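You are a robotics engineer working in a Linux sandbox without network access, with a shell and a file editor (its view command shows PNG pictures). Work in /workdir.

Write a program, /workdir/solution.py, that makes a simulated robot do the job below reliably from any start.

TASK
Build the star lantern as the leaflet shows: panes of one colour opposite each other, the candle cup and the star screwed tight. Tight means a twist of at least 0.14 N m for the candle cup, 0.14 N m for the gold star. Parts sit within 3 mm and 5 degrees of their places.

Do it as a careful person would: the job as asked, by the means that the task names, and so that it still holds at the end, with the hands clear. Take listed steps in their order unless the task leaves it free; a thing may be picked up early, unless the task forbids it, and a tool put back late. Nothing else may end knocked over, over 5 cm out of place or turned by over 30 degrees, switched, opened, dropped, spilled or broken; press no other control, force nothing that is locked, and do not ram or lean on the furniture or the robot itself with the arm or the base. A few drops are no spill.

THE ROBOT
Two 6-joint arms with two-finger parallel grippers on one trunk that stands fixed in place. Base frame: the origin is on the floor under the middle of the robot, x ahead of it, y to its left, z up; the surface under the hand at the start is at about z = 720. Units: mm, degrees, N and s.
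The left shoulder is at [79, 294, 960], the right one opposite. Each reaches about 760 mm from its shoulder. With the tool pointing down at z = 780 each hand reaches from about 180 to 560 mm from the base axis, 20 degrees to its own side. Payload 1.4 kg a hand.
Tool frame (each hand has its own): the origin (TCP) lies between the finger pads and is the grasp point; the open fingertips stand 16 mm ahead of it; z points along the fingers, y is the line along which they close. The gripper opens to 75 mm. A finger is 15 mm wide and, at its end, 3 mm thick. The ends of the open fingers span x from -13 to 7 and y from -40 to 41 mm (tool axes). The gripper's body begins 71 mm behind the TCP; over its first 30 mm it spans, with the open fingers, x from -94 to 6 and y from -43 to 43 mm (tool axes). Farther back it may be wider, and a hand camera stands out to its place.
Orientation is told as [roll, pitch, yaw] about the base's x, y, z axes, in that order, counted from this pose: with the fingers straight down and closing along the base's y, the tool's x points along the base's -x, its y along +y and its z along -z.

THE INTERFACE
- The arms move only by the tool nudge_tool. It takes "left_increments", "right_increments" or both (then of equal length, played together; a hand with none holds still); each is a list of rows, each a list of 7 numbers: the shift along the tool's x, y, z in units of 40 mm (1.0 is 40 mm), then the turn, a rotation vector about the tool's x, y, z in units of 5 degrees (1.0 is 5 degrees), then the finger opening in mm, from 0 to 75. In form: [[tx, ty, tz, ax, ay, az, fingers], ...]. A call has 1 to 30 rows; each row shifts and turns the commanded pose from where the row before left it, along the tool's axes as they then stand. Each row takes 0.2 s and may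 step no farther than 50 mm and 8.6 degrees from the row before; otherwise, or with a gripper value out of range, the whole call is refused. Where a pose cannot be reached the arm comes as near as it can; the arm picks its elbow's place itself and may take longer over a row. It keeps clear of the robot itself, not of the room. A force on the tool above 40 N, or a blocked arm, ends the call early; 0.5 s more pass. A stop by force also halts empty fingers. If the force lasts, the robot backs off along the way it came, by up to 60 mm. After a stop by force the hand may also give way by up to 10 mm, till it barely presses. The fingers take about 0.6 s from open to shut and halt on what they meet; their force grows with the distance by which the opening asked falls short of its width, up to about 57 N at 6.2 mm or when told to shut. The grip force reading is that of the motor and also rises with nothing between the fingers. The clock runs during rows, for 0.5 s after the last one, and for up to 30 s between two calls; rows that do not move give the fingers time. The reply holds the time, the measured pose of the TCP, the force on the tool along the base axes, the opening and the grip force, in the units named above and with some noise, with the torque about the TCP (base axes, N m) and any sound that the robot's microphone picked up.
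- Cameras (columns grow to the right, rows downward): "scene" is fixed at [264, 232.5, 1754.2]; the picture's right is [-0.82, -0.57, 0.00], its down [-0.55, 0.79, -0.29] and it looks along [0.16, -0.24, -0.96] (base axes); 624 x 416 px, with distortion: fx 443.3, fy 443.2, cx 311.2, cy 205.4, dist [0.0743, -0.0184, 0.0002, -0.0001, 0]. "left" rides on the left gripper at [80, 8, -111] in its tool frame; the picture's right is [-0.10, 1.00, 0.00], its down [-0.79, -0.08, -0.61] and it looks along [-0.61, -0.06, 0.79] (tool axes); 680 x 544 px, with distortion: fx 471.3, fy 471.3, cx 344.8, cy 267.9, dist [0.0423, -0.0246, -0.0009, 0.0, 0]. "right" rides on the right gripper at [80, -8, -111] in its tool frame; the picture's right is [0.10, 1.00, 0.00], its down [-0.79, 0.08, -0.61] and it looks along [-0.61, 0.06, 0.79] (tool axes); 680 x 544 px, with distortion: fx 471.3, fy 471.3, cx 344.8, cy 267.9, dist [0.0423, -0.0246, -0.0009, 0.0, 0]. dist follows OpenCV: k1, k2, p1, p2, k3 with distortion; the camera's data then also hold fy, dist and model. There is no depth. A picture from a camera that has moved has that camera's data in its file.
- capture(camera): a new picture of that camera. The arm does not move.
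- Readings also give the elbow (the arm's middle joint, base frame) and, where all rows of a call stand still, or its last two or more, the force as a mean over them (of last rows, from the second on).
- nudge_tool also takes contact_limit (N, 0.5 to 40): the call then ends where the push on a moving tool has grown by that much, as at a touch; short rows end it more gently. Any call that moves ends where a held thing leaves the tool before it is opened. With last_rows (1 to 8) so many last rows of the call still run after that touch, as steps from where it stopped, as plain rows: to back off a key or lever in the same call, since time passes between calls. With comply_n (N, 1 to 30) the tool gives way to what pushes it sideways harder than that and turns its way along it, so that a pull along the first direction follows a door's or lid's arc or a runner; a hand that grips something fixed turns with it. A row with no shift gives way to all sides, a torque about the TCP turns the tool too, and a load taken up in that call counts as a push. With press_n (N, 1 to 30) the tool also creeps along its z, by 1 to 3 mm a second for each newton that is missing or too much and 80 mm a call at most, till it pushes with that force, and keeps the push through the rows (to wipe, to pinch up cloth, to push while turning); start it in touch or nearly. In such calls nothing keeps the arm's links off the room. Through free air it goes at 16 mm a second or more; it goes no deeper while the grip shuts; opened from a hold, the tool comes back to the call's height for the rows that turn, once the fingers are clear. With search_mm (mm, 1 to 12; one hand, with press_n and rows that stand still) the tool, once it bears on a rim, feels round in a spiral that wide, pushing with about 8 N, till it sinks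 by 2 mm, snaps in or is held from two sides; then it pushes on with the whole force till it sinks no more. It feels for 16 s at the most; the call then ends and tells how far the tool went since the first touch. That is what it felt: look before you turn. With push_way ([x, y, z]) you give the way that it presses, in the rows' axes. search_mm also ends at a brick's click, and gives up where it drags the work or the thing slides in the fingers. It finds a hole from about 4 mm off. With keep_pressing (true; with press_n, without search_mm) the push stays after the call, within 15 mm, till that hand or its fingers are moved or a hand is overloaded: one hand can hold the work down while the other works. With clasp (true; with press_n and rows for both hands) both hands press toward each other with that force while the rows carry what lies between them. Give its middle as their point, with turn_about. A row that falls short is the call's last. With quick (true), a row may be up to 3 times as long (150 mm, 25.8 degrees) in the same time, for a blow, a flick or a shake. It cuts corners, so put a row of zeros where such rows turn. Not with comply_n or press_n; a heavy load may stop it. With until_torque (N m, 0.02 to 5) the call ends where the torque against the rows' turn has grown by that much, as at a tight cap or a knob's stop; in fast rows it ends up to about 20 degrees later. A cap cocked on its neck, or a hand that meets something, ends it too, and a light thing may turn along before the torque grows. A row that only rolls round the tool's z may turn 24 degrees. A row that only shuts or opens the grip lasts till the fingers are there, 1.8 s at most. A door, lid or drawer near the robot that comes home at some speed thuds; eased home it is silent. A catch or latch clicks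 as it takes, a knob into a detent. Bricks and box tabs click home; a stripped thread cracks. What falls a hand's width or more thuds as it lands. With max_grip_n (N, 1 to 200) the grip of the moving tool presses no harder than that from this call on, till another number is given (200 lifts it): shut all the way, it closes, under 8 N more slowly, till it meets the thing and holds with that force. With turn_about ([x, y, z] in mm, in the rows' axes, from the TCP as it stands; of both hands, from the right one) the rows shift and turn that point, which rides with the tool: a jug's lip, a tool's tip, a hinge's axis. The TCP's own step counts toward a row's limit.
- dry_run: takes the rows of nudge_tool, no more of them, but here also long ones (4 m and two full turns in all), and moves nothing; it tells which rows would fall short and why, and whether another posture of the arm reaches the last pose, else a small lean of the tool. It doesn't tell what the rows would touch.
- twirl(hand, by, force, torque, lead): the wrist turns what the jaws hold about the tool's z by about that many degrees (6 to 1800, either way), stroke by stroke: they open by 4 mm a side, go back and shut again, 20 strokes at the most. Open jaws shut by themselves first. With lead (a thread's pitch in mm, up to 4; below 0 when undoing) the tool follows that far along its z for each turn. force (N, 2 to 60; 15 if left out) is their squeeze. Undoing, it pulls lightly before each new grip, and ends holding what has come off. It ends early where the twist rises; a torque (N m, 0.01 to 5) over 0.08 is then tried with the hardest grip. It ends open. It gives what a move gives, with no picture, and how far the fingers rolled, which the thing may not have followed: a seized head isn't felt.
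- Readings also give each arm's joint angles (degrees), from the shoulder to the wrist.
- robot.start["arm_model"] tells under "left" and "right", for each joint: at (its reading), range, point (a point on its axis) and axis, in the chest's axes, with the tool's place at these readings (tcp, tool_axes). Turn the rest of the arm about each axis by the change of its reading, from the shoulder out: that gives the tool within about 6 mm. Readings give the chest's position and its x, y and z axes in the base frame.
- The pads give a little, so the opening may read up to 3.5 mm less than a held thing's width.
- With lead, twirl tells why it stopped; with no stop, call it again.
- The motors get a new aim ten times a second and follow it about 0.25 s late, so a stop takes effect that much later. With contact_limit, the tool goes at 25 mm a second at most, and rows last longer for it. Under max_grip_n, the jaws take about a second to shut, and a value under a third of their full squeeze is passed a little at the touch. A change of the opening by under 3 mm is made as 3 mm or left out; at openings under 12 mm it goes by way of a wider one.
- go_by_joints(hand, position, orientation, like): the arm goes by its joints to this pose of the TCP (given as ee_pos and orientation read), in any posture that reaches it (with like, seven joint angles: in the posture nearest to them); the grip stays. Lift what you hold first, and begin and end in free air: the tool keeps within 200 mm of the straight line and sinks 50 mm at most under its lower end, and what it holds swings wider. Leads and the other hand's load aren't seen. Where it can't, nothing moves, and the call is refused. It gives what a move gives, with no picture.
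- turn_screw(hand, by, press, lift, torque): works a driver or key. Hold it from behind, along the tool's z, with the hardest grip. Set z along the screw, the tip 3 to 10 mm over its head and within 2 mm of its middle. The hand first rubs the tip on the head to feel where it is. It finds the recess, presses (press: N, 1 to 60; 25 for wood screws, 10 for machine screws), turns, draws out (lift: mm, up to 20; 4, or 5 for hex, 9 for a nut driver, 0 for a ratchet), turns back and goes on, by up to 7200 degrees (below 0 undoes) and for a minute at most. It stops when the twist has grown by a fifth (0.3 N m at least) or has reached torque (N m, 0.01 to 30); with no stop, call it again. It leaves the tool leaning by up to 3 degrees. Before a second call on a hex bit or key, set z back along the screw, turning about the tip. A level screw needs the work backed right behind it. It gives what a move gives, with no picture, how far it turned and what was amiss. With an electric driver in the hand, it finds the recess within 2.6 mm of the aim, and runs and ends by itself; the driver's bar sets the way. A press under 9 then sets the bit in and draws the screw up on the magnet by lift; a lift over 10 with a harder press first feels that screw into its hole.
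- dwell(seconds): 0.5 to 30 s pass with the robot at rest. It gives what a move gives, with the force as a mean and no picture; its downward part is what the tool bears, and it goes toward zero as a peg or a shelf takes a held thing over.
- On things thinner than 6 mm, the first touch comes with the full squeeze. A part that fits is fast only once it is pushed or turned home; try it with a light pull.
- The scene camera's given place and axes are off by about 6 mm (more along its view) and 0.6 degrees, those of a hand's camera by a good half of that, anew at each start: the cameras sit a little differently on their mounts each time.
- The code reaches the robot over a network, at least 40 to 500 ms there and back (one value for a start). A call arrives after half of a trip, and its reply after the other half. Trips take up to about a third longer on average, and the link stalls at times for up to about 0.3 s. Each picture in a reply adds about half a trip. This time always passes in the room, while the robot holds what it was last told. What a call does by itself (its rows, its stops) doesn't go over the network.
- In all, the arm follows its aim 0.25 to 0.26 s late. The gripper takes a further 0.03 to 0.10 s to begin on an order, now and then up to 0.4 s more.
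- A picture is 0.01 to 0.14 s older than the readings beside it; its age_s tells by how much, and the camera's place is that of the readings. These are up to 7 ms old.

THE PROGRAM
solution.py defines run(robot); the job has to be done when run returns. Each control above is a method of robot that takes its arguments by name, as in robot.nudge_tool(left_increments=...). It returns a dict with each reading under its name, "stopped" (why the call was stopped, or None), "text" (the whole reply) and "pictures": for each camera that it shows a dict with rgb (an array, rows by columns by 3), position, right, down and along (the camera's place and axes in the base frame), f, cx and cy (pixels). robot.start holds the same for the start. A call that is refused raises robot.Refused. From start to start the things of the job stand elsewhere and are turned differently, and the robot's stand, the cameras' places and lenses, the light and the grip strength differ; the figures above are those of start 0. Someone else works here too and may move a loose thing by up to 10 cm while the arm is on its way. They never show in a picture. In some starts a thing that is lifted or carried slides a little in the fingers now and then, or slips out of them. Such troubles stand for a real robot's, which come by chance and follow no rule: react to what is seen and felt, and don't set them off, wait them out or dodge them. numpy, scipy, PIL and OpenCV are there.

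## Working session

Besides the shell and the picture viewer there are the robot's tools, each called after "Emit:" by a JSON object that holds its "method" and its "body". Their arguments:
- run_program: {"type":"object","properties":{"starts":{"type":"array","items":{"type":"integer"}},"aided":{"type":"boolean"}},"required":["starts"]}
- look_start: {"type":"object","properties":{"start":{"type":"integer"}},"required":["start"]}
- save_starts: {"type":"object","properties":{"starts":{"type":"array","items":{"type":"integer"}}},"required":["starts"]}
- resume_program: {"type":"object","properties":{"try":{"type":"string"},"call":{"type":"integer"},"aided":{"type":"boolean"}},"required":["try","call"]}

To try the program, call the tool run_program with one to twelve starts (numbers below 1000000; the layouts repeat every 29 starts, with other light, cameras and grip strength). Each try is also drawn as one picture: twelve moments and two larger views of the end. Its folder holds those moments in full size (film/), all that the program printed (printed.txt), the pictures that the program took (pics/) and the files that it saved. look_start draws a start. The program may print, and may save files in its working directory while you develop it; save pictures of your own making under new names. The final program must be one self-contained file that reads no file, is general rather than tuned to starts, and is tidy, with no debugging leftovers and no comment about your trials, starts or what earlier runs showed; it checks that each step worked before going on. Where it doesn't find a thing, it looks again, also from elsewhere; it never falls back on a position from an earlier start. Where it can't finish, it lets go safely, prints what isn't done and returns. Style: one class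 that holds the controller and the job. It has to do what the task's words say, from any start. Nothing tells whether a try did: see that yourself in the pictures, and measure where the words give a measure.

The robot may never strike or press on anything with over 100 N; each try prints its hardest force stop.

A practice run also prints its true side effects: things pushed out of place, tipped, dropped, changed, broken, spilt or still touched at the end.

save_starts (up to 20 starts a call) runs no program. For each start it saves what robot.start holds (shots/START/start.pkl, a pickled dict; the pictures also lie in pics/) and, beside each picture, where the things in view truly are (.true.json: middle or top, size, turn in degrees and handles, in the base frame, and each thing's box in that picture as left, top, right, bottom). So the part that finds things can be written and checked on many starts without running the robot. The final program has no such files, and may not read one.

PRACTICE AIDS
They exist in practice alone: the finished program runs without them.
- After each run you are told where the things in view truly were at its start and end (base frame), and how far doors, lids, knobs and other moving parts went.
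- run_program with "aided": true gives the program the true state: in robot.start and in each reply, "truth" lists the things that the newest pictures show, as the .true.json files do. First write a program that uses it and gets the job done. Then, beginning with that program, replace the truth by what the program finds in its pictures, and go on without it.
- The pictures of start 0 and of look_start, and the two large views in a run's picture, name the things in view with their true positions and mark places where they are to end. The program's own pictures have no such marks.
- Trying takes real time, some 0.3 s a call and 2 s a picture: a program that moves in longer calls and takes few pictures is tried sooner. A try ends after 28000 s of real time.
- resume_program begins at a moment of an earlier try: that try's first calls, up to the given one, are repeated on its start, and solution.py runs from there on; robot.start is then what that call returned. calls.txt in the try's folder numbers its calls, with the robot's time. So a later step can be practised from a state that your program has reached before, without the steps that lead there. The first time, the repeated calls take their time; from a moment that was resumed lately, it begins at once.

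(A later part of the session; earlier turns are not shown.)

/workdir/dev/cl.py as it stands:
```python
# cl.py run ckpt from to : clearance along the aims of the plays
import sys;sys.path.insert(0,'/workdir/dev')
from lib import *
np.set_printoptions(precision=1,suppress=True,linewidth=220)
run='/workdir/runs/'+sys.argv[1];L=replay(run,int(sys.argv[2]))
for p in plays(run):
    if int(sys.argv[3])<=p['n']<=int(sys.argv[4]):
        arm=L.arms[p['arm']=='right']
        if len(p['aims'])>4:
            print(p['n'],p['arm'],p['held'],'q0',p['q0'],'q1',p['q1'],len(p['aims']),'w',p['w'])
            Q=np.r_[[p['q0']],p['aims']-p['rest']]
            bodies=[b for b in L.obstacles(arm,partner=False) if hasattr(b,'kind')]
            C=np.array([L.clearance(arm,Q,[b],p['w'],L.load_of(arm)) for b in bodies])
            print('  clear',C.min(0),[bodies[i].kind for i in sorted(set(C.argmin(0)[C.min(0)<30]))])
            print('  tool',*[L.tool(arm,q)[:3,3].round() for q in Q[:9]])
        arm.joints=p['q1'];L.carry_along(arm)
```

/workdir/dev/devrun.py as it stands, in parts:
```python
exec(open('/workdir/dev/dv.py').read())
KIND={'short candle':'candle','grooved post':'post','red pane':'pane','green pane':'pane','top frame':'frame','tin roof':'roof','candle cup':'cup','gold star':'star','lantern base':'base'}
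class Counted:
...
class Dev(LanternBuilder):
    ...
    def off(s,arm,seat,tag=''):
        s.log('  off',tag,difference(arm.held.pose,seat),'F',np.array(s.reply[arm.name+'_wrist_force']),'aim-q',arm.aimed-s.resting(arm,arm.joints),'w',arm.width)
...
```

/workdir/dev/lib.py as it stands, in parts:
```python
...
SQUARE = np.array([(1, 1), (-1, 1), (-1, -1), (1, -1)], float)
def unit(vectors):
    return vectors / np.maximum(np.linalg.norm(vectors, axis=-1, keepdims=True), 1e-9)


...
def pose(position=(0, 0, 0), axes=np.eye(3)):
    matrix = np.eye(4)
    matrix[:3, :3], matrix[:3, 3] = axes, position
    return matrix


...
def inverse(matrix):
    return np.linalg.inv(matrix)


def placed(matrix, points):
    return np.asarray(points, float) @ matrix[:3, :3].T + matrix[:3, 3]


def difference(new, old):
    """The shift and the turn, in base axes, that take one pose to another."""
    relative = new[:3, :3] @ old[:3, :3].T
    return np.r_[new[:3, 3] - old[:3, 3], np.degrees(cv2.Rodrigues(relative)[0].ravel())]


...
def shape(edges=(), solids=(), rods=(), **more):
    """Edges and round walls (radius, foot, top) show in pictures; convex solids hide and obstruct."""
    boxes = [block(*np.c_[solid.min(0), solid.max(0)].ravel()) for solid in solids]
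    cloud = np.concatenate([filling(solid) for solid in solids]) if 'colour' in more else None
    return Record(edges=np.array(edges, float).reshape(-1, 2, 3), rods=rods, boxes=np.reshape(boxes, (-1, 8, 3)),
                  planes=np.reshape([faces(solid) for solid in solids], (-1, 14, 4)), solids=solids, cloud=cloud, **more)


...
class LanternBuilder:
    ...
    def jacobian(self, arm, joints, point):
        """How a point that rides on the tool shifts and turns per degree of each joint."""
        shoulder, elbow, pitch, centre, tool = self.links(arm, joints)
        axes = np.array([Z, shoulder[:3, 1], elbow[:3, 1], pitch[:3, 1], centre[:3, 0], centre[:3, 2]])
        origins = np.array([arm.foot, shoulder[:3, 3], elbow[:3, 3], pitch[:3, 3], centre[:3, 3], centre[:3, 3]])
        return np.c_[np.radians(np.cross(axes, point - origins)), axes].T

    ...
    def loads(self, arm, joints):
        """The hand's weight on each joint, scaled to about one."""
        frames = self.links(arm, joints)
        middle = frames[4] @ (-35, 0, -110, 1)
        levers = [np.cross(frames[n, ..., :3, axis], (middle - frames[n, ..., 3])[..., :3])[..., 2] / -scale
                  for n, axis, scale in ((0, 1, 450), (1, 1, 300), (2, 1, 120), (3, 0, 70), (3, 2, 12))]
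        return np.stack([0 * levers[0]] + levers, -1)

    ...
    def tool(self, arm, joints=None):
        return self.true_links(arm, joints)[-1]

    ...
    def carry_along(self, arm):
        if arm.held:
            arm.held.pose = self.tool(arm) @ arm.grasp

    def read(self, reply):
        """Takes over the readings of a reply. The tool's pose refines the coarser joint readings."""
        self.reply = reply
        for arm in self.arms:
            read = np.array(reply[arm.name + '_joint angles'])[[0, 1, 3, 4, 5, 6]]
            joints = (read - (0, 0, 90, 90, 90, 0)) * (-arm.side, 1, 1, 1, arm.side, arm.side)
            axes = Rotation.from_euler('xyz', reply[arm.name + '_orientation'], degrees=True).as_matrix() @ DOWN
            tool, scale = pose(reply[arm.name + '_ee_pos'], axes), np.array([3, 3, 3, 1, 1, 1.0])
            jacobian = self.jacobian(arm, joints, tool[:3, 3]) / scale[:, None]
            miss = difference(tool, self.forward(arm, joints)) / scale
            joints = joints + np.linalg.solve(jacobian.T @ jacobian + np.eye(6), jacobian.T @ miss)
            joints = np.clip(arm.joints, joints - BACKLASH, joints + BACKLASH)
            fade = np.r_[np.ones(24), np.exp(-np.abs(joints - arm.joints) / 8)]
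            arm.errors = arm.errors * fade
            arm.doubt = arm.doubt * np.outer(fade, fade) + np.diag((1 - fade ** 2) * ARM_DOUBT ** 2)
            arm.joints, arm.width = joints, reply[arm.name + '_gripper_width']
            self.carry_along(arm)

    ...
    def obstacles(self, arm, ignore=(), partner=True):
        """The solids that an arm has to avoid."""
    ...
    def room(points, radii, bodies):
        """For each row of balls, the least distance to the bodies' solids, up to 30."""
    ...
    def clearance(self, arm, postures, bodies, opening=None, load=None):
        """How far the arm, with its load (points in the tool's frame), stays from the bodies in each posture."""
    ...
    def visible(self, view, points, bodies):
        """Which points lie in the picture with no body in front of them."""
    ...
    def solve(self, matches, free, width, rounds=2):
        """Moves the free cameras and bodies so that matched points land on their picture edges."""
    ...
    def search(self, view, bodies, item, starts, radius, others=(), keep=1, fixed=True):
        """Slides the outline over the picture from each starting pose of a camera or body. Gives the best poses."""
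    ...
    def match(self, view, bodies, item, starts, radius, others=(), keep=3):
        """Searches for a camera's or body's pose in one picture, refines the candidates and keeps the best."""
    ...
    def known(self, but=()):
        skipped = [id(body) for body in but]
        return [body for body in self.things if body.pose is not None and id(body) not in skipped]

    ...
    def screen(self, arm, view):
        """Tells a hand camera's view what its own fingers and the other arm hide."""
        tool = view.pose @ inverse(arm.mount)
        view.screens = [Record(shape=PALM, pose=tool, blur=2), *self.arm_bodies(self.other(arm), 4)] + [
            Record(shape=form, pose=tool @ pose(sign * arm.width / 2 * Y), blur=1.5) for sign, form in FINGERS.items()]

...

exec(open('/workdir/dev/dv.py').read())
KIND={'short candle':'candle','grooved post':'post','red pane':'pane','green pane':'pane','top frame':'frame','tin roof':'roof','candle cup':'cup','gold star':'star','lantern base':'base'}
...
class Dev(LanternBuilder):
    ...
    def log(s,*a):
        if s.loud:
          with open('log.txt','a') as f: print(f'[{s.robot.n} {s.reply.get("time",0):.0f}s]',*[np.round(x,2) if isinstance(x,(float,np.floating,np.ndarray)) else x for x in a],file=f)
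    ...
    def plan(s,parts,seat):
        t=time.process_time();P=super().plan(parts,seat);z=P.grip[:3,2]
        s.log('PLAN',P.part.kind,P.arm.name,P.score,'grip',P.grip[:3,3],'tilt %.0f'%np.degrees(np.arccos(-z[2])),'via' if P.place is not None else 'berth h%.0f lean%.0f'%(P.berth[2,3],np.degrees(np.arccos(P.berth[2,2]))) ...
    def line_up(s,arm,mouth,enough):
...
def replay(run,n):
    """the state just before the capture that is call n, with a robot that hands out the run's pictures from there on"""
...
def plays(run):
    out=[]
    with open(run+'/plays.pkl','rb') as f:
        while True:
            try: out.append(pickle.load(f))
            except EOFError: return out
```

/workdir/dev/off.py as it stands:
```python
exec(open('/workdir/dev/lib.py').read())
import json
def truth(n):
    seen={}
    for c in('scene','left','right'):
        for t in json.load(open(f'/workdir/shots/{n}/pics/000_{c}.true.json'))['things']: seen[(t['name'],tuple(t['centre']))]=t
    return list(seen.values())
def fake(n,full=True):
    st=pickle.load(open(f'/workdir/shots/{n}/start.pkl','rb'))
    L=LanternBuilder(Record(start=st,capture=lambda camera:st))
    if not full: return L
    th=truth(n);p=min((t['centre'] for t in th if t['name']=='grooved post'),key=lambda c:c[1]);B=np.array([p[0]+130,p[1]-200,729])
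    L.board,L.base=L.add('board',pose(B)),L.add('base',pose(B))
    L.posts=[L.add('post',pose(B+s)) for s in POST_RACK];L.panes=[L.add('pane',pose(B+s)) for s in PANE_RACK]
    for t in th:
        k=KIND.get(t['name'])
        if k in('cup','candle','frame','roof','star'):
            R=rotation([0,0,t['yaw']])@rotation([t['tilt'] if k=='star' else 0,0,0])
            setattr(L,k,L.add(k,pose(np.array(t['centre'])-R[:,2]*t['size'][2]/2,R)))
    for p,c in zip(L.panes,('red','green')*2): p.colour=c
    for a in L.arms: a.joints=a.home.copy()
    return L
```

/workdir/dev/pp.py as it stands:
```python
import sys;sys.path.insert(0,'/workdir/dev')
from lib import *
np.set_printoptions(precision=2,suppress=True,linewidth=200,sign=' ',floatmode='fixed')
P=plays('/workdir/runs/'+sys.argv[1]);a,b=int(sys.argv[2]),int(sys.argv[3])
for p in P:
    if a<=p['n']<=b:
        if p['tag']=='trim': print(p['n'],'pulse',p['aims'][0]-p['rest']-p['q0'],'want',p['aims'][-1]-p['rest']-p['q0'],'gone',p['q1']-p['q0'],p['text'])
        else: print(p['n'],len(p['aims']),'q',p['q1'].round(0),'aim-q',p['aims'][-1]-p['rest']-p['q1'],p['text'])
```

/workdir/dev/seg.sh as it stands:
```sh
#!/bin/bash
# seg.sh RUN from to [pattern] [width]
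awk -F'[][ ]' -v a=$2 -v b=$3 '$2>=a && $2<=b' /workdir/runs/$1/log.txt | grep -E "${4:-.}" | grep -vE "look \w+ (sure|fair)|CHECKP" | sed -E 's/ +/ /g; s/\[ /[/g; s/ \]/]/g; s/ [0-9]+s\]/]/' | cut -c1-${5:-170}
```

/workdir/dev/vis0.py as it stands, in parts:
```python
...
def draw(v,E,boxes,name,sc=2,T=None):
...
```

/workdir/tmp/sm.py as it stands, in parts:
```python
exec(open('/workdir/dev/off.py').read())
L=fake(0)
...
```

```bash
cd /workdir; cat > tmp/bl.py <<'E'
import sys,re,glob;sys.path.insert(0,'/workdir/dev')
from lib import *
np.set_printoptions(precision=2,suppress=True,linewidth=220,sign=' ',floatmode='fixed')
rows=[]
for run in sorted(glob.glob('/workdir/runs/031*')):
    ns=[int(l[1:].split()[0]) for l in open(run+'/log.txt',errors='ignore') if re.match(r'\[\d+ \d+s\]   line',l)]
    ms=[(int(l[1:].split()[0])) for l in open(run+'/log.txt',errors='ignore') if re.match(r'\[\d+ \d+s\]   measure',l)]
    cks=sorted(int(os.path.basename(f)[:4]) for f in glob.glob(run+'/ck/[0-9]*.pkl'))
    obs=[n for n in ms if n-2 in cks and n-1 in cks]
    seq=[]
    for n in obs:
        A=replay(run,n-1);arm=[a for a in A.arms if a.held]
        nxt=[c for c in cks if c>=n]
        if not arm or not nxt: continue
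        arm=arm[0];k=A.arms.index(arm);B=replay(run,nxt[0]+1);b=B.arms[k]
        if not b.held or np.abs(b.joints-arm.joints).max()>6: continue
        P=inverse(B.base.pose)@B.tool(b,arm.joints)@b.grasp;P=B.board.pose@P
        read=np.array(A.reply[arm.name+'_joint angles'])[[0,1,3,4,5,6]];raw=(read-(0,0,90,90,90,0))*(-arm.side,1,1,1,arm.side,arm.side)
        seq.append(Record(n=n,k=k,kind=arm.held.kind,P=B.tool(b,arm.joints)@b.grasp,q=arm.joints,raw=raw,J=A.jacobian(arm,arm.joints,P[:3,3]),load=A.loads(arm,arm.joints)))
    for a,b in zip(seq,seq[1:]):
        if a.k==b.k and a.kind==b.kind and b.n-a.n<16 and np.abs(a.q-b.q).max()<4:
            rows.append(Record(run=run[-7:],n=b.n,k=a.k,kind=a.kind,d=difference(b.P,a.P),dq=b.q-a.q,draw=b.raw-a.raw,J=a.J,load=a.load,q=a.q))
pickle.dump(rows,open('/workdir/tmp/bl.pkl','wb'));print(len(rows))
for r in rows:
    if r.run=='start11' and 340<r.n<440:
        res=r.d-r.J@r.dq;t=unit(r.J[:3,0])
        print(r.n,'draw',r.draw,'dq1 %.2f'%r.dq[0],'res tang %.1f'%(res[:3]@t),res[3:])
print(rows[-1].load,[r.load for r in rows if r.run=='start11' and 340<r.n<360][:1])
E
python tmp/bl.py
```

```text
164
341 draw [-0.50  0.50  2.60 -3.60 -0.30  0.00] dq1 -0.25 res tang -3.6 [-0.28 -0.34  0.58]
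350 draw [ 0.40 -1.20  2.80 -3.10  0.40 -1.50] dq1 0.21 res tang 2.5 [ 0.09 -0.33 -0.80]
360 draw [ 0.40 -1.00  2.40 -3.00  0.20 -2.00] dq1 0.26 res tang 3.3 [-0.00  0.15 -0.65]
367 draw [-0.40  0.70 -1.50  2.60  0.00  3.10] dq1 -0.19 res tang -1.4 [ 0.30  0.81  0.21]
406 draw [ 0.00 -0.10 -0.20  0.00 -0.40 -0.80] dq1 0.01 res tang -0.2 [-0.09  0.06 -0.25]
411 draw [-0.40  0.80 -1.50  2.00  0.80  1.80] dq1 -0.24 res tang -1.6 [ 0.30  0.06  0.42]
421 draw [ 0.40 -0.70  2.00 -2.10 -0.30 -1.00] dq1 0.22 res tang 2.0 [-0.09 -0.07 -0.27]
429 draw [-0.30  0.70 -1.90  1.70  0.00  0.00] dq1 -0.23 res tang -3.0 [-0.05  0.09  0.23]
434 draw [ 0.50 -1.20  3.00 -2.30  0.00  0.50] dq1 0.38 res tang 2.5 [ 0.03  0.56 -0.42]
[ 0.00  1.00  1.08  0.62  0.18  0.08] [array([ 0.00,  1.11,  0.98,  0.38, -0.57, -0.06])]
```

```bash
cd /workdir; cat > tmp/bl2.py <<'E'
import sys,re,glob;sys.path.insert(0,'/workdir/dev')
from lib import *
np.set_printoptions(precision=2,suppress=True,linewidth=220,sign=' ',floatmode='fixed')
rows=pickle.load(open('/workdir/tmp/bl.pkl','rb'))
for key in sorted({(r.run,r.k) for r in rows}):
    out=[]
    for r in rows:
        if (r.run,r.k)==key:
            t=unit(r.J[:3,0]);lev=np.linalg.norm(r.J[:3,0]);res=(r.d-r.J@r.dq)[:3]@t/lev
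            lag=r.draw[0]-r.dq[0]
            if abs(lag)>0.1: out.append('%s%.2f/%.2f'%(r.kind[:2],res*np.sign(lag),abs(lag)))
    print(key,*out)
E
python tmp/bl2.py
```

```text
('_start0', 0)
('_start0', 1)
('_start1', 0) po0.38/0.21 po0.35/0.27 po0.25/0.22 po0.21/0.16 po0.30/0.25 po0.12/0.26 po-0.06/0.11
('_start1', 1) po-0.01/0.10 st0.18/0.24 st0.22/0.18 st0.20/0.19 st0.21/0.22 st0.20/0.21
('_start3', 0) po-0.06/0.10 po0.31/0.19 po0.08/0.10 po0.30/0.25
('_start3', 1) pa0.20/0.21
('_start4', 0) st0.25/0.20
('_start4', 1) fr0.21/0.16 fr0.16/0.13 ro0.01/0.11
('_start5', 0) po0.06/0.13 po-0.05/0.27 po0.07/0.14
('_start5', 1) pa0.27/0.11 pa0.35/0.21 pa0.25/0.15 pa0.32/0.11 pa0.20/0.16 pa-0.00/0.11 pa0.02/0.10 pa0.38/0.21 pa0.44/0.16 pa0.38/0.19 pa0.38/0.25 pa0.26/0.19 pa0.32/0.23 pa0.29/0.21 pa0.01/0.10 pa-0.07/0.10 pa0.01/0.10
('_start6', 1) po-0.07/0.10 pa0.30/0.15 pa0.36/0.18 pa0.40/0.24 pa0.44/0.26 pa0.24/0.19 pa-0.07/0.10 pa0.00/0.10
('_start9', 0) po0.26/0.21
('_start9', 1) pa0.02/0.10 pa-0.03/0.10 pa0.15/0.11 pa0.20/0.14
('start11', 0) po0.38/0.19 po0.37/0.20 po0.36/0.21 po0.35/0.20
('start11', 1) po0.45/0.16 po0.15/0.24 po0.33/0.30 po0.36/0.25 po0.25/0.19 po0.33/0.14 po0.14/0.21 po0.16/0.16 po0.20/0.18 po0.25/0.12 po0.39/0.20 po0.37/0.11 po0.38/0.13 po0.27/0.15 po0.26/0.18
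('start14', 0) po0.27/0.14
```

```bash
cd /workdir; sed -i 's|;raw=(read-(0,0,90,90,90,0))\*(-arm.side,1,1,1,arm.side,arm.side)|;keep=arm.joints;BACKLASH[:]=0;A.read(A.reply);raw=arm.joints;arm.joints=keep|; s|rows.append(Record(run=run\[-7:\],|rows.append(Record(path=run,n0=a.n,run=run[-7:],|' tmp/bl.py; python tmp/bl.py | head -1; cat > tmp/bl3.py <<'E'
import sys,re,glob;sys.path.insert(0,'/workdir/dev')
from lib import *
np.set_printoptions(precision=2,suppress=True,linewidth=220,sign=' ',floatmode='fixed')
rows=pickle.load(open('/workdir/tmp/bl.pkl','rb'));S={}
for path in {r.path for r in rows}:
    for k,name in enumerate(('left','right')):
        st=np.zeros((3,6));H=[];prev=None
        for p in plays(path):
            if p['arm']!=name: continue
            raw=(np.array(p['raw'])[[0,1,3,4,5,6]]-(0,0,90,90,90,0))*(-(1-2*k),1,1,1,1-2*k,1-2*k)
            d=raw-prev if prev is not None else 0*raw;prev=raw
            mv=np.abs(d)>0.05;s=np.sign(d)
            big=np.abs(d)>0.25
            for j in range(6):
                if mv[j]:
                    st[:,j]=0;st[(0 if big[j] else 1) if p['tag']=='trim' else 2,j]=s[j]
            H.append((p['n'],st.copy()))
        S[path,k]=H
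def state(r,n): return [s for m,s in S[r.path,r.k] if m<n][-1]
W=np.diag([1/.6,1/.6,1/.6,1/.3,1/.3,1/.7])
A=[];b=[]
for r in rows:
    ds=state(r,r.n)-state(r,r.n0)
    A.append(W@np.hstack([r.J*ds[i] for i in range(3)]));b.append(W@(r.d-r.J@r.draw))
A=np.array(A);b=np.array(b);w=np.ones(len(b))
for it in range(6):
    M=(A*w[:,None,None]).reshape(-1,18);x=np.linalg.solve(M.T@M+np.eye(18)*20,M.T@(b*w[:,None]).ravel());e=b-A@x;w=1/np.sqrt(1+(e**2).sum(1)/12)
print(x.reshape(3,6));print('sd',np.sqrt(np.diag(np.linalg.inv(M.T@M+20*np.eye(18)))).reshape(3,6))
for nm,E in(('filtered',[r.d-r.J@r.dq for r in rows]),('raw',b@np.linalg.inv(W)),('model',e@np.linalg.inv(W))):
    E=np.array(E);print(nm,np.percentile(np.abs(E),[50,85],axis=0).ravel())
for r,ee,bb in zip(rows,e,b):
    t=unit(r.J[:3,0]);lev=np.linalg.norm(r.J[:3,0]);r.t=(r.d-r.J@r.draw)[:3]@t/lev
X=np.array([(r.draw[0],r.t) for r in rows]);X=X*np.sign(X[:,:1]+1e-9)
for lo,hi in((0,.05),(.05,.15),(.15,.25),(.25,.35),(.35,.5),(.5,1),(1,9)):
    m=(X[:,0]>=lo)&(X[:,0]<hi);print(lo,hi,m.sum(),X[m,1].mean().round(2),X[m,1].std().round(2))
E
python tmp/bl3.py
```

```text
164
[[ 0.07 -0.01 -0.01 -0.01 -0.03 -0.03]
 [-0.05  0.00 -0.01  0.01 -0.01 -0.01]
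 [ 0.03 -0.02  0.03  0.01 -0.01 -0.01]]
sd [[ 0.01  0.01  0.02  0.02  0.02  0.02]
 [ 0.01  0.01  0.01  0.01  0.03  0.02]
 [ 0.01  0.01  0.01  0.01  0.02  0.03]]
filtered [ 0.63  0.82  0.34  0.09  0.08  0.12  1.61  3.01  0.78  0.24  0.26  0.42]
raw [ 0.46  0.66  0.24  0.08  0.08  0.12  1.13  1.48  0.83  0.23  0.25  0.36]
model [ 0.28  0.50  0.24  0.08  0.07  0.14  0.89  1.09  0.70  0.22  0.26  0.42]
0 0.05 67 -0.01 0.06
0.05 0.15 25 -0.02 0.1
0.15 0.25 8 0.04 0.15
0.25 0.35 7 0.09 0.1
0.35 0.5 19 0.06 0.08
0.5 1 38 0.1 0.1
1 9 0 nan nan/workdir/tmp/bl3.py:35: RuntimeWarning: Mean of empty slice.
  m=(X[:,0]>=lo)&(X[:,0]<hi);print(lo,hi,m.sum(),X[m,1].mean().round(2),X[m,1].std().round(2))
numpy/_core/_methods.py:144: RuntimeWarning: invalid value encountered in scalar divide
  ret = ret.dtype.type(ret / rcount)
numpy/_core/_methods.py:222: RuntimeWarning: Degrees of freedom <= 0 for slice
  ret = _var(a, axis=axis, dtype=dtype, out=out, ddof=ddof,
numpy/_core/_methods.py:180: RuntimeWarning: invalid value encountered in divide
  arrmean = um.true_divide(arrmean, div, out=arrmean,
numpy/_core/_methods.py:214: RuntimeWarning: invalid value encountered in scalar divide
  ret = ret.dtype.type(ret / rcount)
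```

```bash
cd /workdir; for x in "5 250 460" "9 238 427" "5 480 649" "6 418 524"; do set -- $x; echo == $x; dev/seg.sh 031_start$1 $2 $3 "line|SWUNG|obs" 120 | awk '/SWUNG/{print p; print; f=1; next} f&&/obs/{print; f=0} /line/{p=$0; c++} END{print c" lines"}' | cut -c1-130 | sed 's/base \[.*//;s/F \[.*//' ; done
```

```text
== 5 250 460
[290] line True [2.59 0.72 18.72 0.62 -0.99 -0.15]
[293] off SWUNG3 False [5.61 2.4 -0.46 0.74 -0.49 0.23] 
[295] obs [5.16 3.58 0.76 0.62 -0.91 1.08] 
[332] line True [2.01 0.43 17.73 0.81 -1.35 -0.35]
[335] off SWUNG3 False [4.56 2.83 -0.33 1.01 -0.57 0.16] 
[337] obs [5.12 3.06 1.19 0.76 -0.96 0.91] 
[446] line True [1.98 0.19 18.36 0.06 -1.95 -0.14]
[448] off SWUNG2 True [1.93 0.2 -6.17 -0.2 -0.34 -0.19] 
[450] obs [2.53 -0.84 -5.92 0.48 -0.33 0.23] 
23 lines
== 9 238 427
[277] line True [1.82 -0. 16.14 0.79 -1.15 -0.18]
[280] off SWUNG3 False [7. 2.79 -0.76 0.61 -0.32 -0.44] 
[282] obs [7.21 2.82 -2.44 1.52 -0.37 -2.07] 
[334] line True [2.26 0.61 18.49 1.13 -1.69 0.02]
[336] off SWUNG2 True [-3.66 -1.78 -12.8 -0.19 1.64 -0.29] 
[338] obs [-3.69 -0.74 -15.95 -0.06 1.7 -0.27] 
[414] line True [2.09 -0.01 16.58 0.35 -1.65 0.06]
[415] off SWUNG1 True [-1.4 -1.84 -5.35 -0.62 0.41 0.06] 
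[417] obs [-1.43 -1.42 -5.45 -0.62 0.35 0.14] 
21 lines
== 5 480 649
[506] line True [2.82 0.12 20.45 0.87 -2.33 -0.02]
[508] off SWUNG2 True [-2.33 -1.04 -11.57 -0. 1.2 -0.3] 
[510] obs [-2.75 -0.33 -12.39 0.12 1.31 -0.33] 
[555] line True [2.45 0.17 16.79 0.72 -2.01 -0.21]
[557] off SWUNG2 True [-2.87 -1.16 -11.32 -0.14 1.27 -0.42] 
[559] obs [-3.02 -0.92 -11.11 -0.03 1.27 -0.42] 
[635] line True [3.03 0.61 20.2 1.28 -1.71 -0.23]
[637] off SWUNG2 True [-0.15 0.79 -10.81 0.61 1.41 -0.13] 
[639] obs [0.05 2.01 -10.56 0.87 1.51 -0.01] 
18 lines
== 6 418 524
[459] line True [2.96 1.43 19.53 -0.16 -1.84 -0.1]
[462] off SWUNG3 False [5.87 6.48 -0. 0.6 -0.4 0.42] 
[464] obs [6.65 6.98 0.64 0.69 -0.74 0.46] 
[511] line True [2.97 0.25 18.29 0.34 -2.26 -0.1]
[512] off SWUNG1 True [-0.5 -0.52 -7.46 -0.19 0.55 -0.11] 
[514] obs [0.33 -0.17 -7.38 -0.6 0.27 0.91] 
10 lines
```

```bash
cd /workdir; cat > dev/sw.py <<'E'
# sw.py runglob : every swing, play by play (offset from the mouth by the readings)
import sys,re,glob;sys.path.insert(0,'/workdir/dev')
from lib import *
np.set_printoptions(precision=1,suppress=True,linewidth=220,sign=' ',floatmode='fixed')
for run in sorted(glob.glob('/workdir/runs/'+sys.argv[1])):
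    P={p['n']:p for p in plays(run)};cks=sorted(int(os.path.basename(f)[:4]) for f in glob.glob(run+'/ck/[0-9]*.pkl'));last=None
    for l in open(run+'/log.txt',errors='ignore'):
        m=re.match(r'\[(\d+) \d+s\]   line True \[(.*)\]',l)
        if m: last=int(m[1]),np.array(m[2].split(),float)
        m=re.match(r'\[(\d+) \d+s\]   off SWUNG(\d+) (\w+)',l)
        if m:
            n,k=int(m[1]),int(m[2]);L=replay(run,[c for c in cks if c<n][-1]+1);arm=[a for a in L.arms if a.held][0]
            if len(sys.argv)>2 and (not re.search(sys.argv[2],arm.held.kind) or (k==1 and len(sys.argv)>3)): continue
            J=L.jacobian(arm,arm.joints,arm.held.pose[:3,3]);ps=[P[i] for i in range(n-k,n) if i in P]
            print(run[-7:],n,arm.held.kind,'lean%.0f'%np.degrees(np.arccos(arm.held.pose[2,2])),m[3],last[1][[0,1,2,5]],'>',*[(last[1]+J@(p['q1']-ps[0]['q0']))[:3] for p in ps])
E
python dev/sw.py '031*' pane; python dev/sw.py '031*' 'post|star|frame|roof' 1;  python dev/sw.py '031*' 'post|star|frame|roof' | wc -l
```

```text
_start3 322 pane lean10 True [ 2.3  0.9 18.0 -0.0] > [ 0.5  0.1 -7.7]
_start3 396 pane lean2 True [ 2.4  0.7 16.9 -0.3] > [-0.9 -0.8 -7.3]
_start3 456 pane lean2 True [ 0.4 -1.1 17.6 -0.4] > [-2.2  0.3 -5.6] [ -2.9  -0.2 -10.8]
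_start3 533 pane lean2 True [ 0.2  0.8 17.5 -0.0] > [-2.2 -1.0 -5.0] [ -3.0  -0.7 -12.9]
_start5 293 pane lean21 False [ 2.6  0.7 18.7 -0.1] > [ 2.0  0.4 -0.1] [ 4.0  1.7 -0.2] [ 5.9  2.5 -0.3]
_start5 335 pane lean21 False [ 2.0  0.4 17.7 -0.3] > [ 2.2  0.3 -0.2] [ 2.3  1.8 -0.3] [ 4.8  3.0 -0.2]
_start5 448 pane lean22 True [ 2.0  0.2 18.4 -0.1] > [ 2.2  0.4 -3.7] [ 2.4  0.4 -6.2]
_start5 508 pane lean10 True [ 2.8  0.1 20.4 -0.0] > [ 1.4 -0.3 -1.3] [ -1.5  -0.7 -12.0]
_start5 557 pane lean10 True [ 2.5  0.2 16.8 -0.2] > [-0.0 -0.6 -3.2] [ -2.2  -0.8 -11.8]
_start5 637 pane lean10 True [ 3.0  0.6 20.2 -0.2] > [ 2.5  0.8 -1.3] [  0.6   1.2 -11.1]
_start5 728 pane lean2 True [  1.3   0.9  20.2   0.3] > [-0.7 -0.7 -4.5] [ -0.1   0.5 -11.9]
_start5 794 pane lean2 False [  1.4   1.2  17.6   0.2] > [ 0.9  1.0  0.3] [ 5.2  1.4 -1.0] [ 9.3  3.1 -0.8]
_start5 843 pane lean9 True [  0.7   1.1  19.1   0.2] > [ -2.6  -0.1 -11.0]
_start6 388 pane lean26 True [ 2.3 -0.0 17.8 -0.1] > [-0.3 -0.4 -5.2]
_start6 462 pane lean10 False [ 3.0  1.4 19.5 -0.1] > [ 0.7  1.0  0.0] [ 2.4  5.8 -1.0] [ 6.2  6.9 -0.4]
_start6 512 pane lean10 True [ 3.0  0.2 18.3 -0.1] > [-0.0 -0.4 -8.2]
_start6 562 pane lean2 True [ 0.7  1.4 18.9 -0.1] > [-1.4  0.2 -5.3] [ -2.2  -0.3 -14.2]
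_start6 624 pane lean2 True [  0.2   0.9  17.8   0.1] > [-2.4 -0.1 -6.3] [ -3.2  -0.3 -13.4]
_start9 280 pane lean9 False [ 1.8 -0.0 16.1 -0.2] > [ 0.4 -0.7 -1.6] [ 3.0  1.1 -1.8] [ 7.2  3.0 -0.9]
_start9 336 pane lean10 True [  2.3   0.6  18.5   0.0] > [-0.5 -0.7 -4.2] [ -3.1  -1.3 -14.6]
_start9 415 pane lean10 True [ 2.1 -0.0 16.6  0.1] > [-1.2 -1.6 -6.5]
_start9 473 pane lean2 True [ 2.0  0.5 18.3 -0.0] > [-0.7 -1.0 -6.6] [ -2.7  -1.4 -12.8]
_start9 543 pane lean2 True [  0.5   1.8  18.9   0.5] > [-1.2  0.1 -1.0] [ -1.9   0.5 -10.1]
_start9 611 pane lean2 True [  0.5   1.1  17.3   0.5] > [-2.2 -0.5 -8.1]
_start0 72 post lean0 True [ 1.7 -0.6  4.8 -0.0] > [ 0.0  0.8 -1.7] [ 0.4  0.7 -2.8] [ -0.6   0.9 -11.1]
_start0 121 post lean1 True [ 1.6 -0.8  5.8  0.4] > [-1.1  0.6 -3.1] [-1.1  0.6 -9.4]
_start0 166 post lean1 True [ 1.9 -1.7  6.7 -0.4] > [-1.1 -0.1 -2.6] [-0.0 -0.0 -9.2]
_start0 210 post lean1 True [ 1.6 -0.3  5.2 -0.2] > [-0.7  0.9 -1.9] [ -1.3   1.2 -11.6]
_start0 270 frame lean1 True [ 1.3  0.0  5.3 -0.4] > [ 0.3  0.7 -6.0] [  0.2   0.0 -11.2]
_start1 65 post lean0 True [ 1.6  0.6  5.3 -0.1] > [-0.5 -0.3 -2.6] [ -0.5  -0.5 -10.3]
_start1 109 post lean0 True [ 0.9 -1.3  3.0 -0.1] > [-1.2 -0.1 -4.8] [-0.7 -0.5 -9.7]
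_start1 188 post lean1 False [ 1.5 -2.4  5.2 -0.3] > [-1.1 -1.3 -3.3] [-1.2 -3.8 -3.4] [-1.1 -4.9 -3.6]
_start1 206 post lean0 True [ 0.7 -0.4  3.3 -0.5] > [-0.7  0.1 -2.7] [ 0.3  0.1 -6.7]
_start1 269 post lean1 True [ 2.1 -1.0  6.5 -0.2] > [-0.6 -0.1 -2.3] [ -1.5  -1.9 -14.0]
_start1 341 frame lean0 True [ 0.4 -0.0  7.0  0.1] > [-0.5  0.5 -2.8] [ -0.3   0.3 -12.7]
_start1 597 star lean1 True [ 0.1  0.3  2.8  0.5] > [ 0.2  0.3 -4.3] [ 0.4  0.8 -6.5]
start11 67 post lean1 True [ 1.9  0.7  6.5  0.6] > [-0.8 -0.2 -3.2] [-1.3 -0.5 -8.9]
start11 144 post lean1 True [ 2.5  1.1  7.2 -0.2] > [-0.3 -0.5 -3.2] [ -1.1  -1.0 -10.3]
start11 225 post lean0 True [ 0.3 -2.3  4.6  0.0] > [-1.4 -1.4 -2.9] [-0.1 -1.9 -5.4] [  0.4  -0.8 -13.2]
start11 531 post lean1 True [ 2.0 -0.1  4.6  0.7] > [-0.4 -0.7 -2.5] [  0.0   0.1 -12.6]
start11 586 frame lean1 True [ 0.1 -1.2  5.0  0.0] > [-0.9 -0.4 -2.4] [ -1.5  -0.8 -14.3]
start14 79 post lean1 True [ 2.2 -1.6  7.8  0.6] > [ 0.3  0.0 -1.8] [ -0.5   0.4 -11.4]
start14 128 post lean0 True [ 1.2  0.3  4.0 -0.0] > [-1.2  1.3 -5.9] [ -1.0   0.7 -11.5]
start14 170 post lean0 True [ 1.5 -0.9  5.2 -0.2] > [-0.5  0.1 -1.5] [-0.5  0.3 -8.3]
start14 223 post lean1 True [ 2.3 -1.8  5.9  0.4] > [-0.0 -0.5 -0.8] [ -0.6   0.9 -11.1]
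start14 293 frame lean1 True [ 0.5 -0.9  7.2  0.2] > [-0.4 -0.4 -3.3] [  0.4  -0.8 -10.8]
start14 350 roof lean1 True [ 0.6 -0.1  6.0 -0.6] > [-0.5 -0.9 -4.8] [ 1.1  0.2 -9.1]
start26 66 post lean1 True [ 2.4  0.4  7.2 -0.1] > [-0.4 -0.3 -3.5] [ 0.3 -0.2 -4.8] [-0.9  0.0 -9.1]
_start3 66 post lean0 True [ 0.9 -0.2  4.2  0.0] > [-0.3  0.6 -2.1] [-0.5  0.2 -9.1]
_start3 117 post lean0 True [ 1.7 -0.2  3.9  0.3] > [-0.2  0.5 -1.4] [ -0.9   2.1 -13.8]
_start3 159 post lean1 False [ 0.6 -1.2  4.2 -0.5] > [-1.4 -0.4 -1.4] [-1.8 -1.7 -1.8] [-1.7 -2.3 -2.0]
_start3 181 post lean1 False [ 0.6 -0.9  4.2 -0.2] > [-1.1 -0.1 -1.3] [-1.0 -0.6 -1.8] [-1.1 -1.4 -2.2]
_start3 213 post lean1 True [ 2.8 -0.7  4.9  0.9] > [ 0.5  0.2 -3.2] [  0.5   0.7 -13.9]
_start3 253 post lean1 True [ 1.4 -0.2  4.2 -0.8] > [-0.3  0.5 -5.6] [ -0.8   0.6 -11.8]
_start4 70 post lean0 True [ 1.1  0.5  2.8  0.3] > [-0.3 -0.0 -4.8] [-0.5 -0.1 -8.6]
_start4 146 post lean1 True [ 1.5 -0.8  4.5 -0.2] > [-0.5  0.8 -4.4] [ -0.8   1.0 -10.4]
_start4 200 post lean1 False [ 1.4  1.4  4.0  0.1] > [-0.5  0.7 -1.8] [-0.0  0.9 -1.9] [ 5.2  2.0 -2.1]
_start4 222 post lean1 True [ 2.1  0.7  6.2 -0.3] > [-0.7 -0.5 -2.9] [ -1.3  -0.8 -11.6]
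_start4 326 post lean0 True [ 1.9  0.4  4.2 -0.1] > [-0.4 -0.2 -1.2] [ -1.7  -0.0 -11.7]
_start5 71 post lean1 True [ 1.3  0.7  4.6 -0.1] > [-0.8 -0.2 -3.4] [-1.0 -0.4 -9.2]
_start5 115 post lean1 True [ 1.6 -0.4  4.0  0.2] > [-0.5  0.9 -4.9] [ -0.9   1.2 -11.1]
_start5 177 post lean1 True [ 0.4 -0.7  4.3  0.3] > [-1.5  0.1 -2.9] [-1.9 -2.9 -3.0] [-0.5 -0.8 -7.7]
_start5 218 post lean1 True [ 1.8 -1.6  6.7 -0.2] > [-0.9 -0.6 -4.5] [ -0.9  -0.8 -14.7]
_start6 64 post lean1 True [ 1.5  1.3  5.0 -0.1] > [-0.8  0.5 -4.7] [-1.1  0.4 -7.6]
_start6 146 post lean0 True [ 0.9 -0.6  2.5 -0.1] > [-0.3  0.3 -3.5] [-0.3  0.4 -9.0]
_start6 204 post lean0 True [ 1.3  0.6  4.1  0.8] > [-0.7 -0.2 -3.2] [-0.9 -0.4 -9.7]
_start6 299 post lean1 True [ 1.5  1.6  5.6  0.4] > [ 0.1  0.4 -4.6] [-0.1  0.1 -7.7]
_start9 78 post lean1 True [ 2.5 -1.1  6.2  0.9] > [ 0.4  0.6 -1.2] [ 0.3  1.2 -4.4] [ -0.4   1.4 -13.1]
_start9 117 post lean0 True [ 1.4 -0.9  4.0 -0.3] > [-0.9  0.3 -5.0] [ -0.9   0.2 -11.2]
_start9 165 post lean1 True [ 1.1 -1.8  4.7  0.2] > [-0.4 -0.7 -2.4] [ -0.6  -0.6 -12.8]
_start9 206 post lean1 True [ 1.9 -1.4  5.7 -0.3] > [-0.1 -0.1  0.6] [ -0.1   1.8 -11.1]
52
```

```bash
cd /workdir; ls runs/031_start6/v | awk '$1>"0079" && $1<"0170"' | tr '\n' ' '; dev/seg.sh 031_start6 79 112 "." 140 | cut -c1-140; python dev/cl.py 031_start6 84 79 112 2>&1 | grep -v tool | cut -c1-250
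```

```text
0083.pkl 0090.pkl 0094.pkl 0095.pkl 0113.pkl 0118.pkl 0125.pkl 0132.pkl 0135.pkl 0136.pkl 0141.pkl 0142.pkl 0143.pkl 0144.pkl 0154.pkl 0155.pkl 0165.pkl 0168.pkl [79] STEP 4 far left post cpu 45 MB 160
[79] PLAN post left 3.03 grip [-6.93 0. 116.] tilt 60 via cpu 2
[83] measure post 0.83 306 chg [-0.76 0.01 0.3 -0.29 -2.07 -0.22] vague 3.43 true [3.6 -0.4 -0.3] t0 y-90.0
[87] trim True 0 [0.73 -0.58 0.81 -0.09 -0.09 -0.] -> [0.73 -0.58 0.81 -0.09 -0.09 -0.]
[90] grasp 0.78 261 chg [1.84 -0.61 0.6 -0.09 0. -0.59] w 19.0
[90] TOOK post 19.0 58.1
[95] grasp 0.79 264 chg [-0.83 0.37 0.46 0.03 0.3 0.3] w 19.0
[107] trim False 10 [-4.58 3.11 -7.46 0.53 1.15 0.11] -> [-3.21 2.27 -2.04 0.95 0.96 0.54]
Traceback (most recent call last):
  File "/workdir/dev/cl.py", line 5, in <module>
    run='/workdir/runs/'+sys.argv[1];L=replay(run,int(sys.argv[2]))
                                       ~~~~~~^^^^^^^^^^^^^^^^^^^^^^
  File "/workdir/dev/lib.py", line 1980, in replay
    L=restore(Record(start=None,Refused=KeyError,capture=capture),f'{run}/ck/{n-1:04d}.pkl');L.offline=1
  File "/workdir/dev/lib.py", line 1964, in restore
    st=U(open(path,'rb')).load();L=Dev.__new__(Dev);L.robot=Counted(robot,st.pop('n'));vars(L).update(st);L.unrest=0;[vars(a).setdefault(k,v) for a in L.arms for k,v in dict(adrift=False,bias=np.zeros(6)).items()];[vars(a).update(wear=np.ones(6),kick
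         ~~~~^^^^^^^^^^^
FileNotFoundError: [Errno 2] No such file or directory: '/workdir/runs/031_start6/ck/0083.pkl'
```

```bash
cd /workdir; python dev/sv.py 031_start6 83,90,94,113,118,125,165,168 0 400 4;  python dev/cl.py 031_start6 90 90 93 2>&1 | grep -v tool | cut -c1-250; python dev/pp.py 031_start6 95 112 | cut -c1-170
```

```text
91 left post q0 [  -2.4    6.5   57.4 -127.     2.8    0.4] q1 [-29.6  70.9 -42.4 -22.   30.1 -74.6] 41 w 19.0
  clear [ 18.9  13.5  13.7  14.2  14.9  16.1  18.   21.2  25.4  24.8  25.6  27.6  30.   30.   30.   30.   30.   30.   30.   30.   30.   30.   30.   30.   30.   30.   30.   30.   30.   17.9   6.3  -3.7  -8.5 -12.4 -15.6 -18.5
 -20.9 -22.8 -23.9 -24.3 -24.3 -19.6] ['board', 'post', 'post']
95 7 q [-30.00  74.00 -43.00 -25.00  30.00 -75.00] aim-q [ 0.08  0.47  0.51  0.18 -0.14  0.02] 
97 pulse [ 1.12  0.00  2.70 -1.42 -2.08 -1.48] want [ 0.17  0.00  1.40 -0.40 -0.51 -0.35] gone [ 0.03  0.00  1.37 -2.03 -0.39 -0.17] 
98 pulse [ 1.17  0.00  1.38  2.39  0.00 -1.48] want [ 0.12  0.00  0.29  1.21 -0.00 -0.27] gone [ 0.00  0.00  0.01  0.00  0.00 -0.18] 
99 pulse [ 1.27  0.00  1.58  2.61  0.00  0.00] want [ 0.12  0.00  0.28  1.22 -0.00  0.00] gone [ 0.00 -0.01  0.08 -0.01  0.00  0.00] 
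100 pulse [ 1.37  0.00  1.61  2.82  0.00  0.00] want [ 0.11  0.00  0.23  1.21 -0.00  0.00] gone [ 0.02  0.00  0.02  0.00  0.00  0.00] 
101 pulse [ 1.44  0.00  1.75  3.03  0.00  0.00] want [ 0.09  0.00  0.20  1.21 -0.00  0.00] gone [ 0.05 -0.00  0.02  0.01  0.00  0.00] 
102 pulse [ 0.00  0.00  1.88  3.24  0.00  0.00] want [ 0.00  0.00  0.19  1.21 -0.00  0.00] gone [ 0.00 -0.03 -0.20  0.50  0.00  0.00] 
103 pulse [ 0.00  0.00  2.37  2.78  0.00  0.00] want [ 0.00  0.00  0.41  0.76 -0.00  0.00] gone [ 0.00 -0.00 -0.11  0.29  0.00  0.00] 
104 pulse [ 0.00  0.00  2.56  2.49  0.00  0.00] want [ 0.00  0.00  0.50  0.51 -0.00  0.00] gone [ 0.00 -0.18  0.35 -0.27  0.00  0.01] 
105 pulse [ 0.00  0.00  2.56  2.50  0.00 -1.40] want [ 0.00  0.00  0.50  0.52 -0.00 -0.17] gone [ 0.00 -0.43  0.79 -0.58  0.00  0.00] 
106 pulse [ 0.00  0.00  2.49  2.46  0.00 -1.86] want [ 0.00  0.00  0.56  0.49 -0.00 -0.43] gone [ 0.00  0.01  0.02 -0.00  0.00 -0.35] 
107 6 q [-29.00  75.00 -44.00 -24.00  30.00 -75.00] aim-q [-0.04  0.01  1.56 -0.95 -0.61 -0.03] 
108 2 q [-29.00  75.00 -44.00 -24.00  30.00 -75.00] aim-q [ 0.00  0.06  0.00 -0.04 -0.09 -0.01] 
109 1 q [-29.00  75.00 -45.00 -26.00  31.00 -75.00] aim-q [ 0.00  0.10  0.42  1.44 -0.51 -0.01] 
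110 2 q [-29.00  75.00 -45.00 -26.00  31.00 -75.00] aim-q [ 0.00  0.10  0.42  1.44 -0.52 -0.01] 
111 10 q [-32.00  74.00 -51.00 -17.00  31.00 -72.00] aim-q [-0.02  0.16  0.03  0.10  0.05 -0.02] 
```

View /workdir/tmp/m.png

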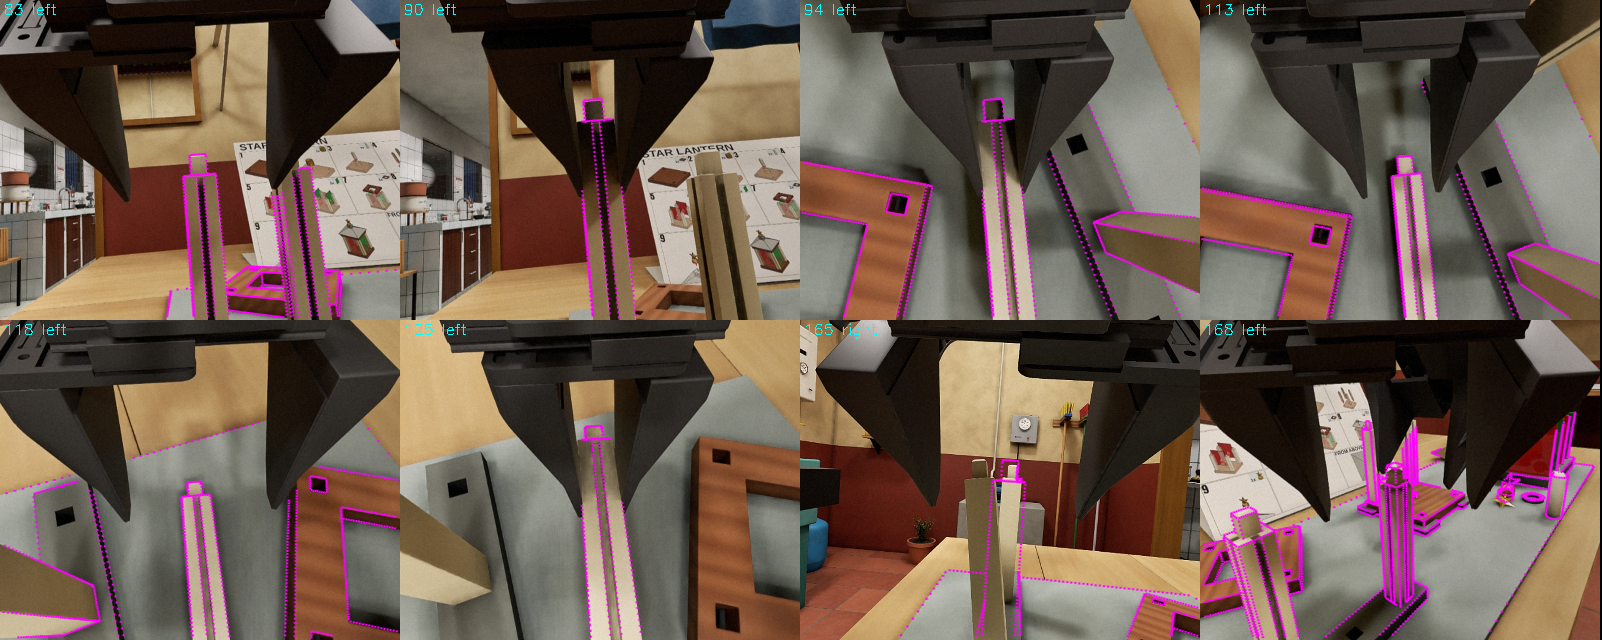

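```bash
cd /workdir; cat > dev/cl.py <<'E'
# cl.py run ckpt from to : clearance per body at the end of each play, and the nearest ball
import sys;sys.path.insert(0,'/workdir/dev')
from lib import *
np.set_printoptions(precision=1,suppress=True,linewidth=220)
run='/workdir/runs/'+sys.argv[1];L=replay(run,int(sys.argv[2]))
for p in plays(run):
    if int(sys.argv[3])<=p['n']<=int(sys.argv[4]):
        arm=L.arms[p['arm']=='right'];arm.joints=p['q1'];L.carry_along(arm);out=[]
        for b in L.obstacles(arm,partner=False):
            c=L.clearance(arm,arm.joints[None],[b],p['w'])[0];l=L.room(placed(arm.held.pose,arm.held.shape.cloud)[None],np.zeros(len(arm.held.shape.cloud)),[b])[0] if p['held'] and arm.held else 30
            if min(c,l)<16: out.append('%s %.0f/%.0f'%(getattr(b,'kind','table'),c,l))
        print(p['n'],p['arm'],p['held'],*out,sep=' | ')
E
python dev/cl.py 031_start6 95 95 111;python dev/cl.py 031_start6 118 115 130
```

```text
95 | left | post | board 16/12 | post -16/30
97 | left | post | board 9/4 | post -16/30 | table 18/13
98 | left | post | board 9/4 | post -16/30 | table 18/13
99 | left | post | board 9/4 | post -16/30 | table 18/13
100 | left | post | board 9/4 | post -16/30 | table 18/13
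101 | left | post | board 9/4 | post -16/30 | table 18/13
102 | left | post | board 10/5 | post -16/30 | table 19/14
103 | left | post | board 11/6 | post -16/30 | table 20/15
104 | left | post | board 11/6 | post -17/30 | table 20/15
105 | left | post | board 11/6 | post -17/30 | table 20/15
106 | left | post | board 11/6 | post -17/30 | table 20/15
107 | left | post | board 9/5 | post -15/30 | cup 14/30 | table 18/14
108 | left | None | board 9/30 | post -15/30 | cup 15/30
109 | left | None | board 11/30 | post -10/30 | frame 12/30 | cup 15/30
110 | left | None | board 11/30 | post -10/30 | frame 12/30 | cup 15/30
111 | left | None | post -12/30
116 | left | None
118 | left | None
119 | left | None | board 6/30 | post 8/30 | table 15/30
121 | left | None | board 5/30 | post 6/30 | table 14/30
122 | left | None | board 5/30 | post -3/30 | table 14/30
123 | left | post | post 15/30
126 | right | None
129 | left | post
```

```bash
cd /workdir; cat > tmp/sd.py <<'E'
# dataset of hand views with the star in them, and its true pose
import sys,re,glob,json;sys.path.insert(0,'/workdir/dev')
exec(open('/workdir/dev/off.py').read())
out=[]
for run in sorted(glob.glob('/workdir/runs/031*')+glob.glob('/workdir/runs/023*')):
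    st=int(run.split('start')[-1]);th=truth(st);t=[t for t in th if t['name']=='gold star'][0]
    p=min((t['centre'] for t in th if t['name']=='grooved post'),key=lambda c:c[1]);B=np.array([p[0]+130,p[1]-200,729])
    log=open(run+'/log.txt',errors='ignore').read();m=re.search(r'\[(\d+) \d+s\] TOOK star',log);end=int(m[1])-8 if m else 440 if st==0 else 900
    k=0
    for m in re.finditer(r'\[(\d+) \d+s\] look (\w+) sure',log):
        n=int(m[1])
        if n>=end: break
        L=replay(run,n);arm=L.arms[m[2]=='right'];c=placed(L.board.pose,t['centre']-B)
        v=Record(pose=L.tool(arm)@arm.mount,**arm.lens);L.screen(arm,v);d=np.linalg.norm(v.pose[:3,3]-c)
        pts=c+SQUARE@np.eye(3)[:2]*18+8*Z
        if d<380 and L.visible(v,pts,L.known([L.star,L.board])).all():
            out.append((run,n,m[2],d,c,t));k+=1
    print(run[-7:],k,t,[round(o[3]) for o in out if o[0]==run])
pickle.dump(out,open('/workdir/tmp/sd.pkl','wb'))
E
python tmp/sd.py | sed "s/'name': 'gold star', //; s/'size.*55.0\], //" | cut -c1-230; python - <<'E'
exec(open('/workdir/dev/off.py').read())
print([(n,*[(t['tilt'],t['centre'][2]) for t in truth(n) if t['name']=='gold star'][:1]) for n in range(29)])
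E
```

```text
_start0 3 {'centre': [357.0, -75.0, 737.0], 'yaw': 36.0, 'tilt': 105, 'foot_top_z': [714.0, 761.0]} [376, 231, 206]
_start1 2 {'centre': [395.0, -184.0, 735.0], 'yaw': -26.0, 'tilt': 111, 'foot_top_z': [705.0, 766.0], 'box': [281, 72, 360, 144]} [301, 209]
_start4 0 {'centre': [397.0, -146.0, 733.0], 'yaw': 112.0, 'tilt': 89, 'foot_top_z': [720.0, 747.0]} []
_start0 5 {'centre': [357.0, -75.0, 737.0], 'yaw': 36.0, 'tilt': 105, 'foot_top_z': [714.0, 761.0]} [374, 375, 372, 363, 363]
_start1 10 {'centre': [395.0, -184.0, 735.0], 'yaw': -26.0, 'tilt': 111, 'foot_top_z': [705.0, 766.0], 'box': [281, 72, 360, 144]} [299, 208, 273, 194, 228, 211, 272, 192, 231, 176]
start11 49 {'centre': [532.0, -202.0, 737.0], 'yaw': -69.0, 'tilt': 106, 'foot_top_z': [717.0, 757.0], 'box': [651, 329, 694, 385]} [331, 328, 328, 328, 328, 328, 328, 328, 328, 378, 377, 377, 377, 377, 377, 377, 378, 377, 377, 37
start14 6 {'centre': [511.0, -130.0, 737.0], 'yaw': -16.0, 'tilt': 106, 'foot_top_z': [717.0, 757.0], 'box': [337, 227, 399, 280]} [367, 299, 297, 297, 297, 211]
start26 16 {'centre': [380.0, -278.0, 729.0], 'yaw': -172.0, 'tilt': 102, 'foot_top_z': [705.0, 752.0], 'box': [262, 105, 329, 156]} [283, 300, 282, 292, 283, 300, 242, 360, 282, 313, 283, 307, 284, 327, 225, 314]
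_start3 2 {'centre': [453.0, -82.0, 737.0], 'yaw': 46.0, 'tilt': 106, 'foot_top_z': [717.0, 757.0], 'box': [344, 235, 407, 284]} [378, 334]
_start4 7 {'centre': [397.0, -146.0, 733.0], 'yaw': 112.0, 'tilt': 89, 'foot_top_z': [720.0, 747.0]} [237, 220, 211, 214, 316, 224, 200]
_start5 0 {'centre': [371.0, -168.0, 732.0], 'yaw': -89.0, 'tilt': 114, 'foot_top_z': [703.0, 761.0], 'box': [317, 34, 377, 123]} []
_start6 8 {'centre': [488.0, -190.0, 737.0], 'yaw': -169.0, 'tilt': 106, 'foot_top_z': [717.0, 757.0], 'box': [553, 292, 604, 326]} [296, 325, 365, 295, 338, 335, 335, 335]
_start9 4 {'centre': [412.0, -107.0, 737.0], 'yaw': 85.0, 'tilt': 106, 'foot_top_z': [717.0, 757.0], 'box': [303, 166, 359, 228]} [358, 285, 281, 312]
[(0, (105, 737.0)), (1, (111, 735.0)), (2, (106, 737.0)), (3, (106, 737.0)), (4, (89, 733.0)), (5, (114, 732.0)), (6, (106, 737.0)), (7, (101, 729.0)), (8, (91, 733.0)), (9, (106, 737.0)), (10, (106, 737.0)), (11, (106, 737.0)), (12, (93, 732.0)), (13, (89, 733.0)), (14, (106, 737.0)), (15, (105, 737.0)), (16, (106, 737.0)), (17, (105, 728.0)), (18, (106, 737.0)), (19, (105, 737.0)), (20, (106, 737.0)), (21, (106, 737.0)), (22, (106, 737.0)), (23, (106, 737.0)), (24, (106, 737.0)), (25, (105, 737.0)), (26, (102, 729.0)), (27, (106, 737.0)), (28, (0, 756.0))]
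```

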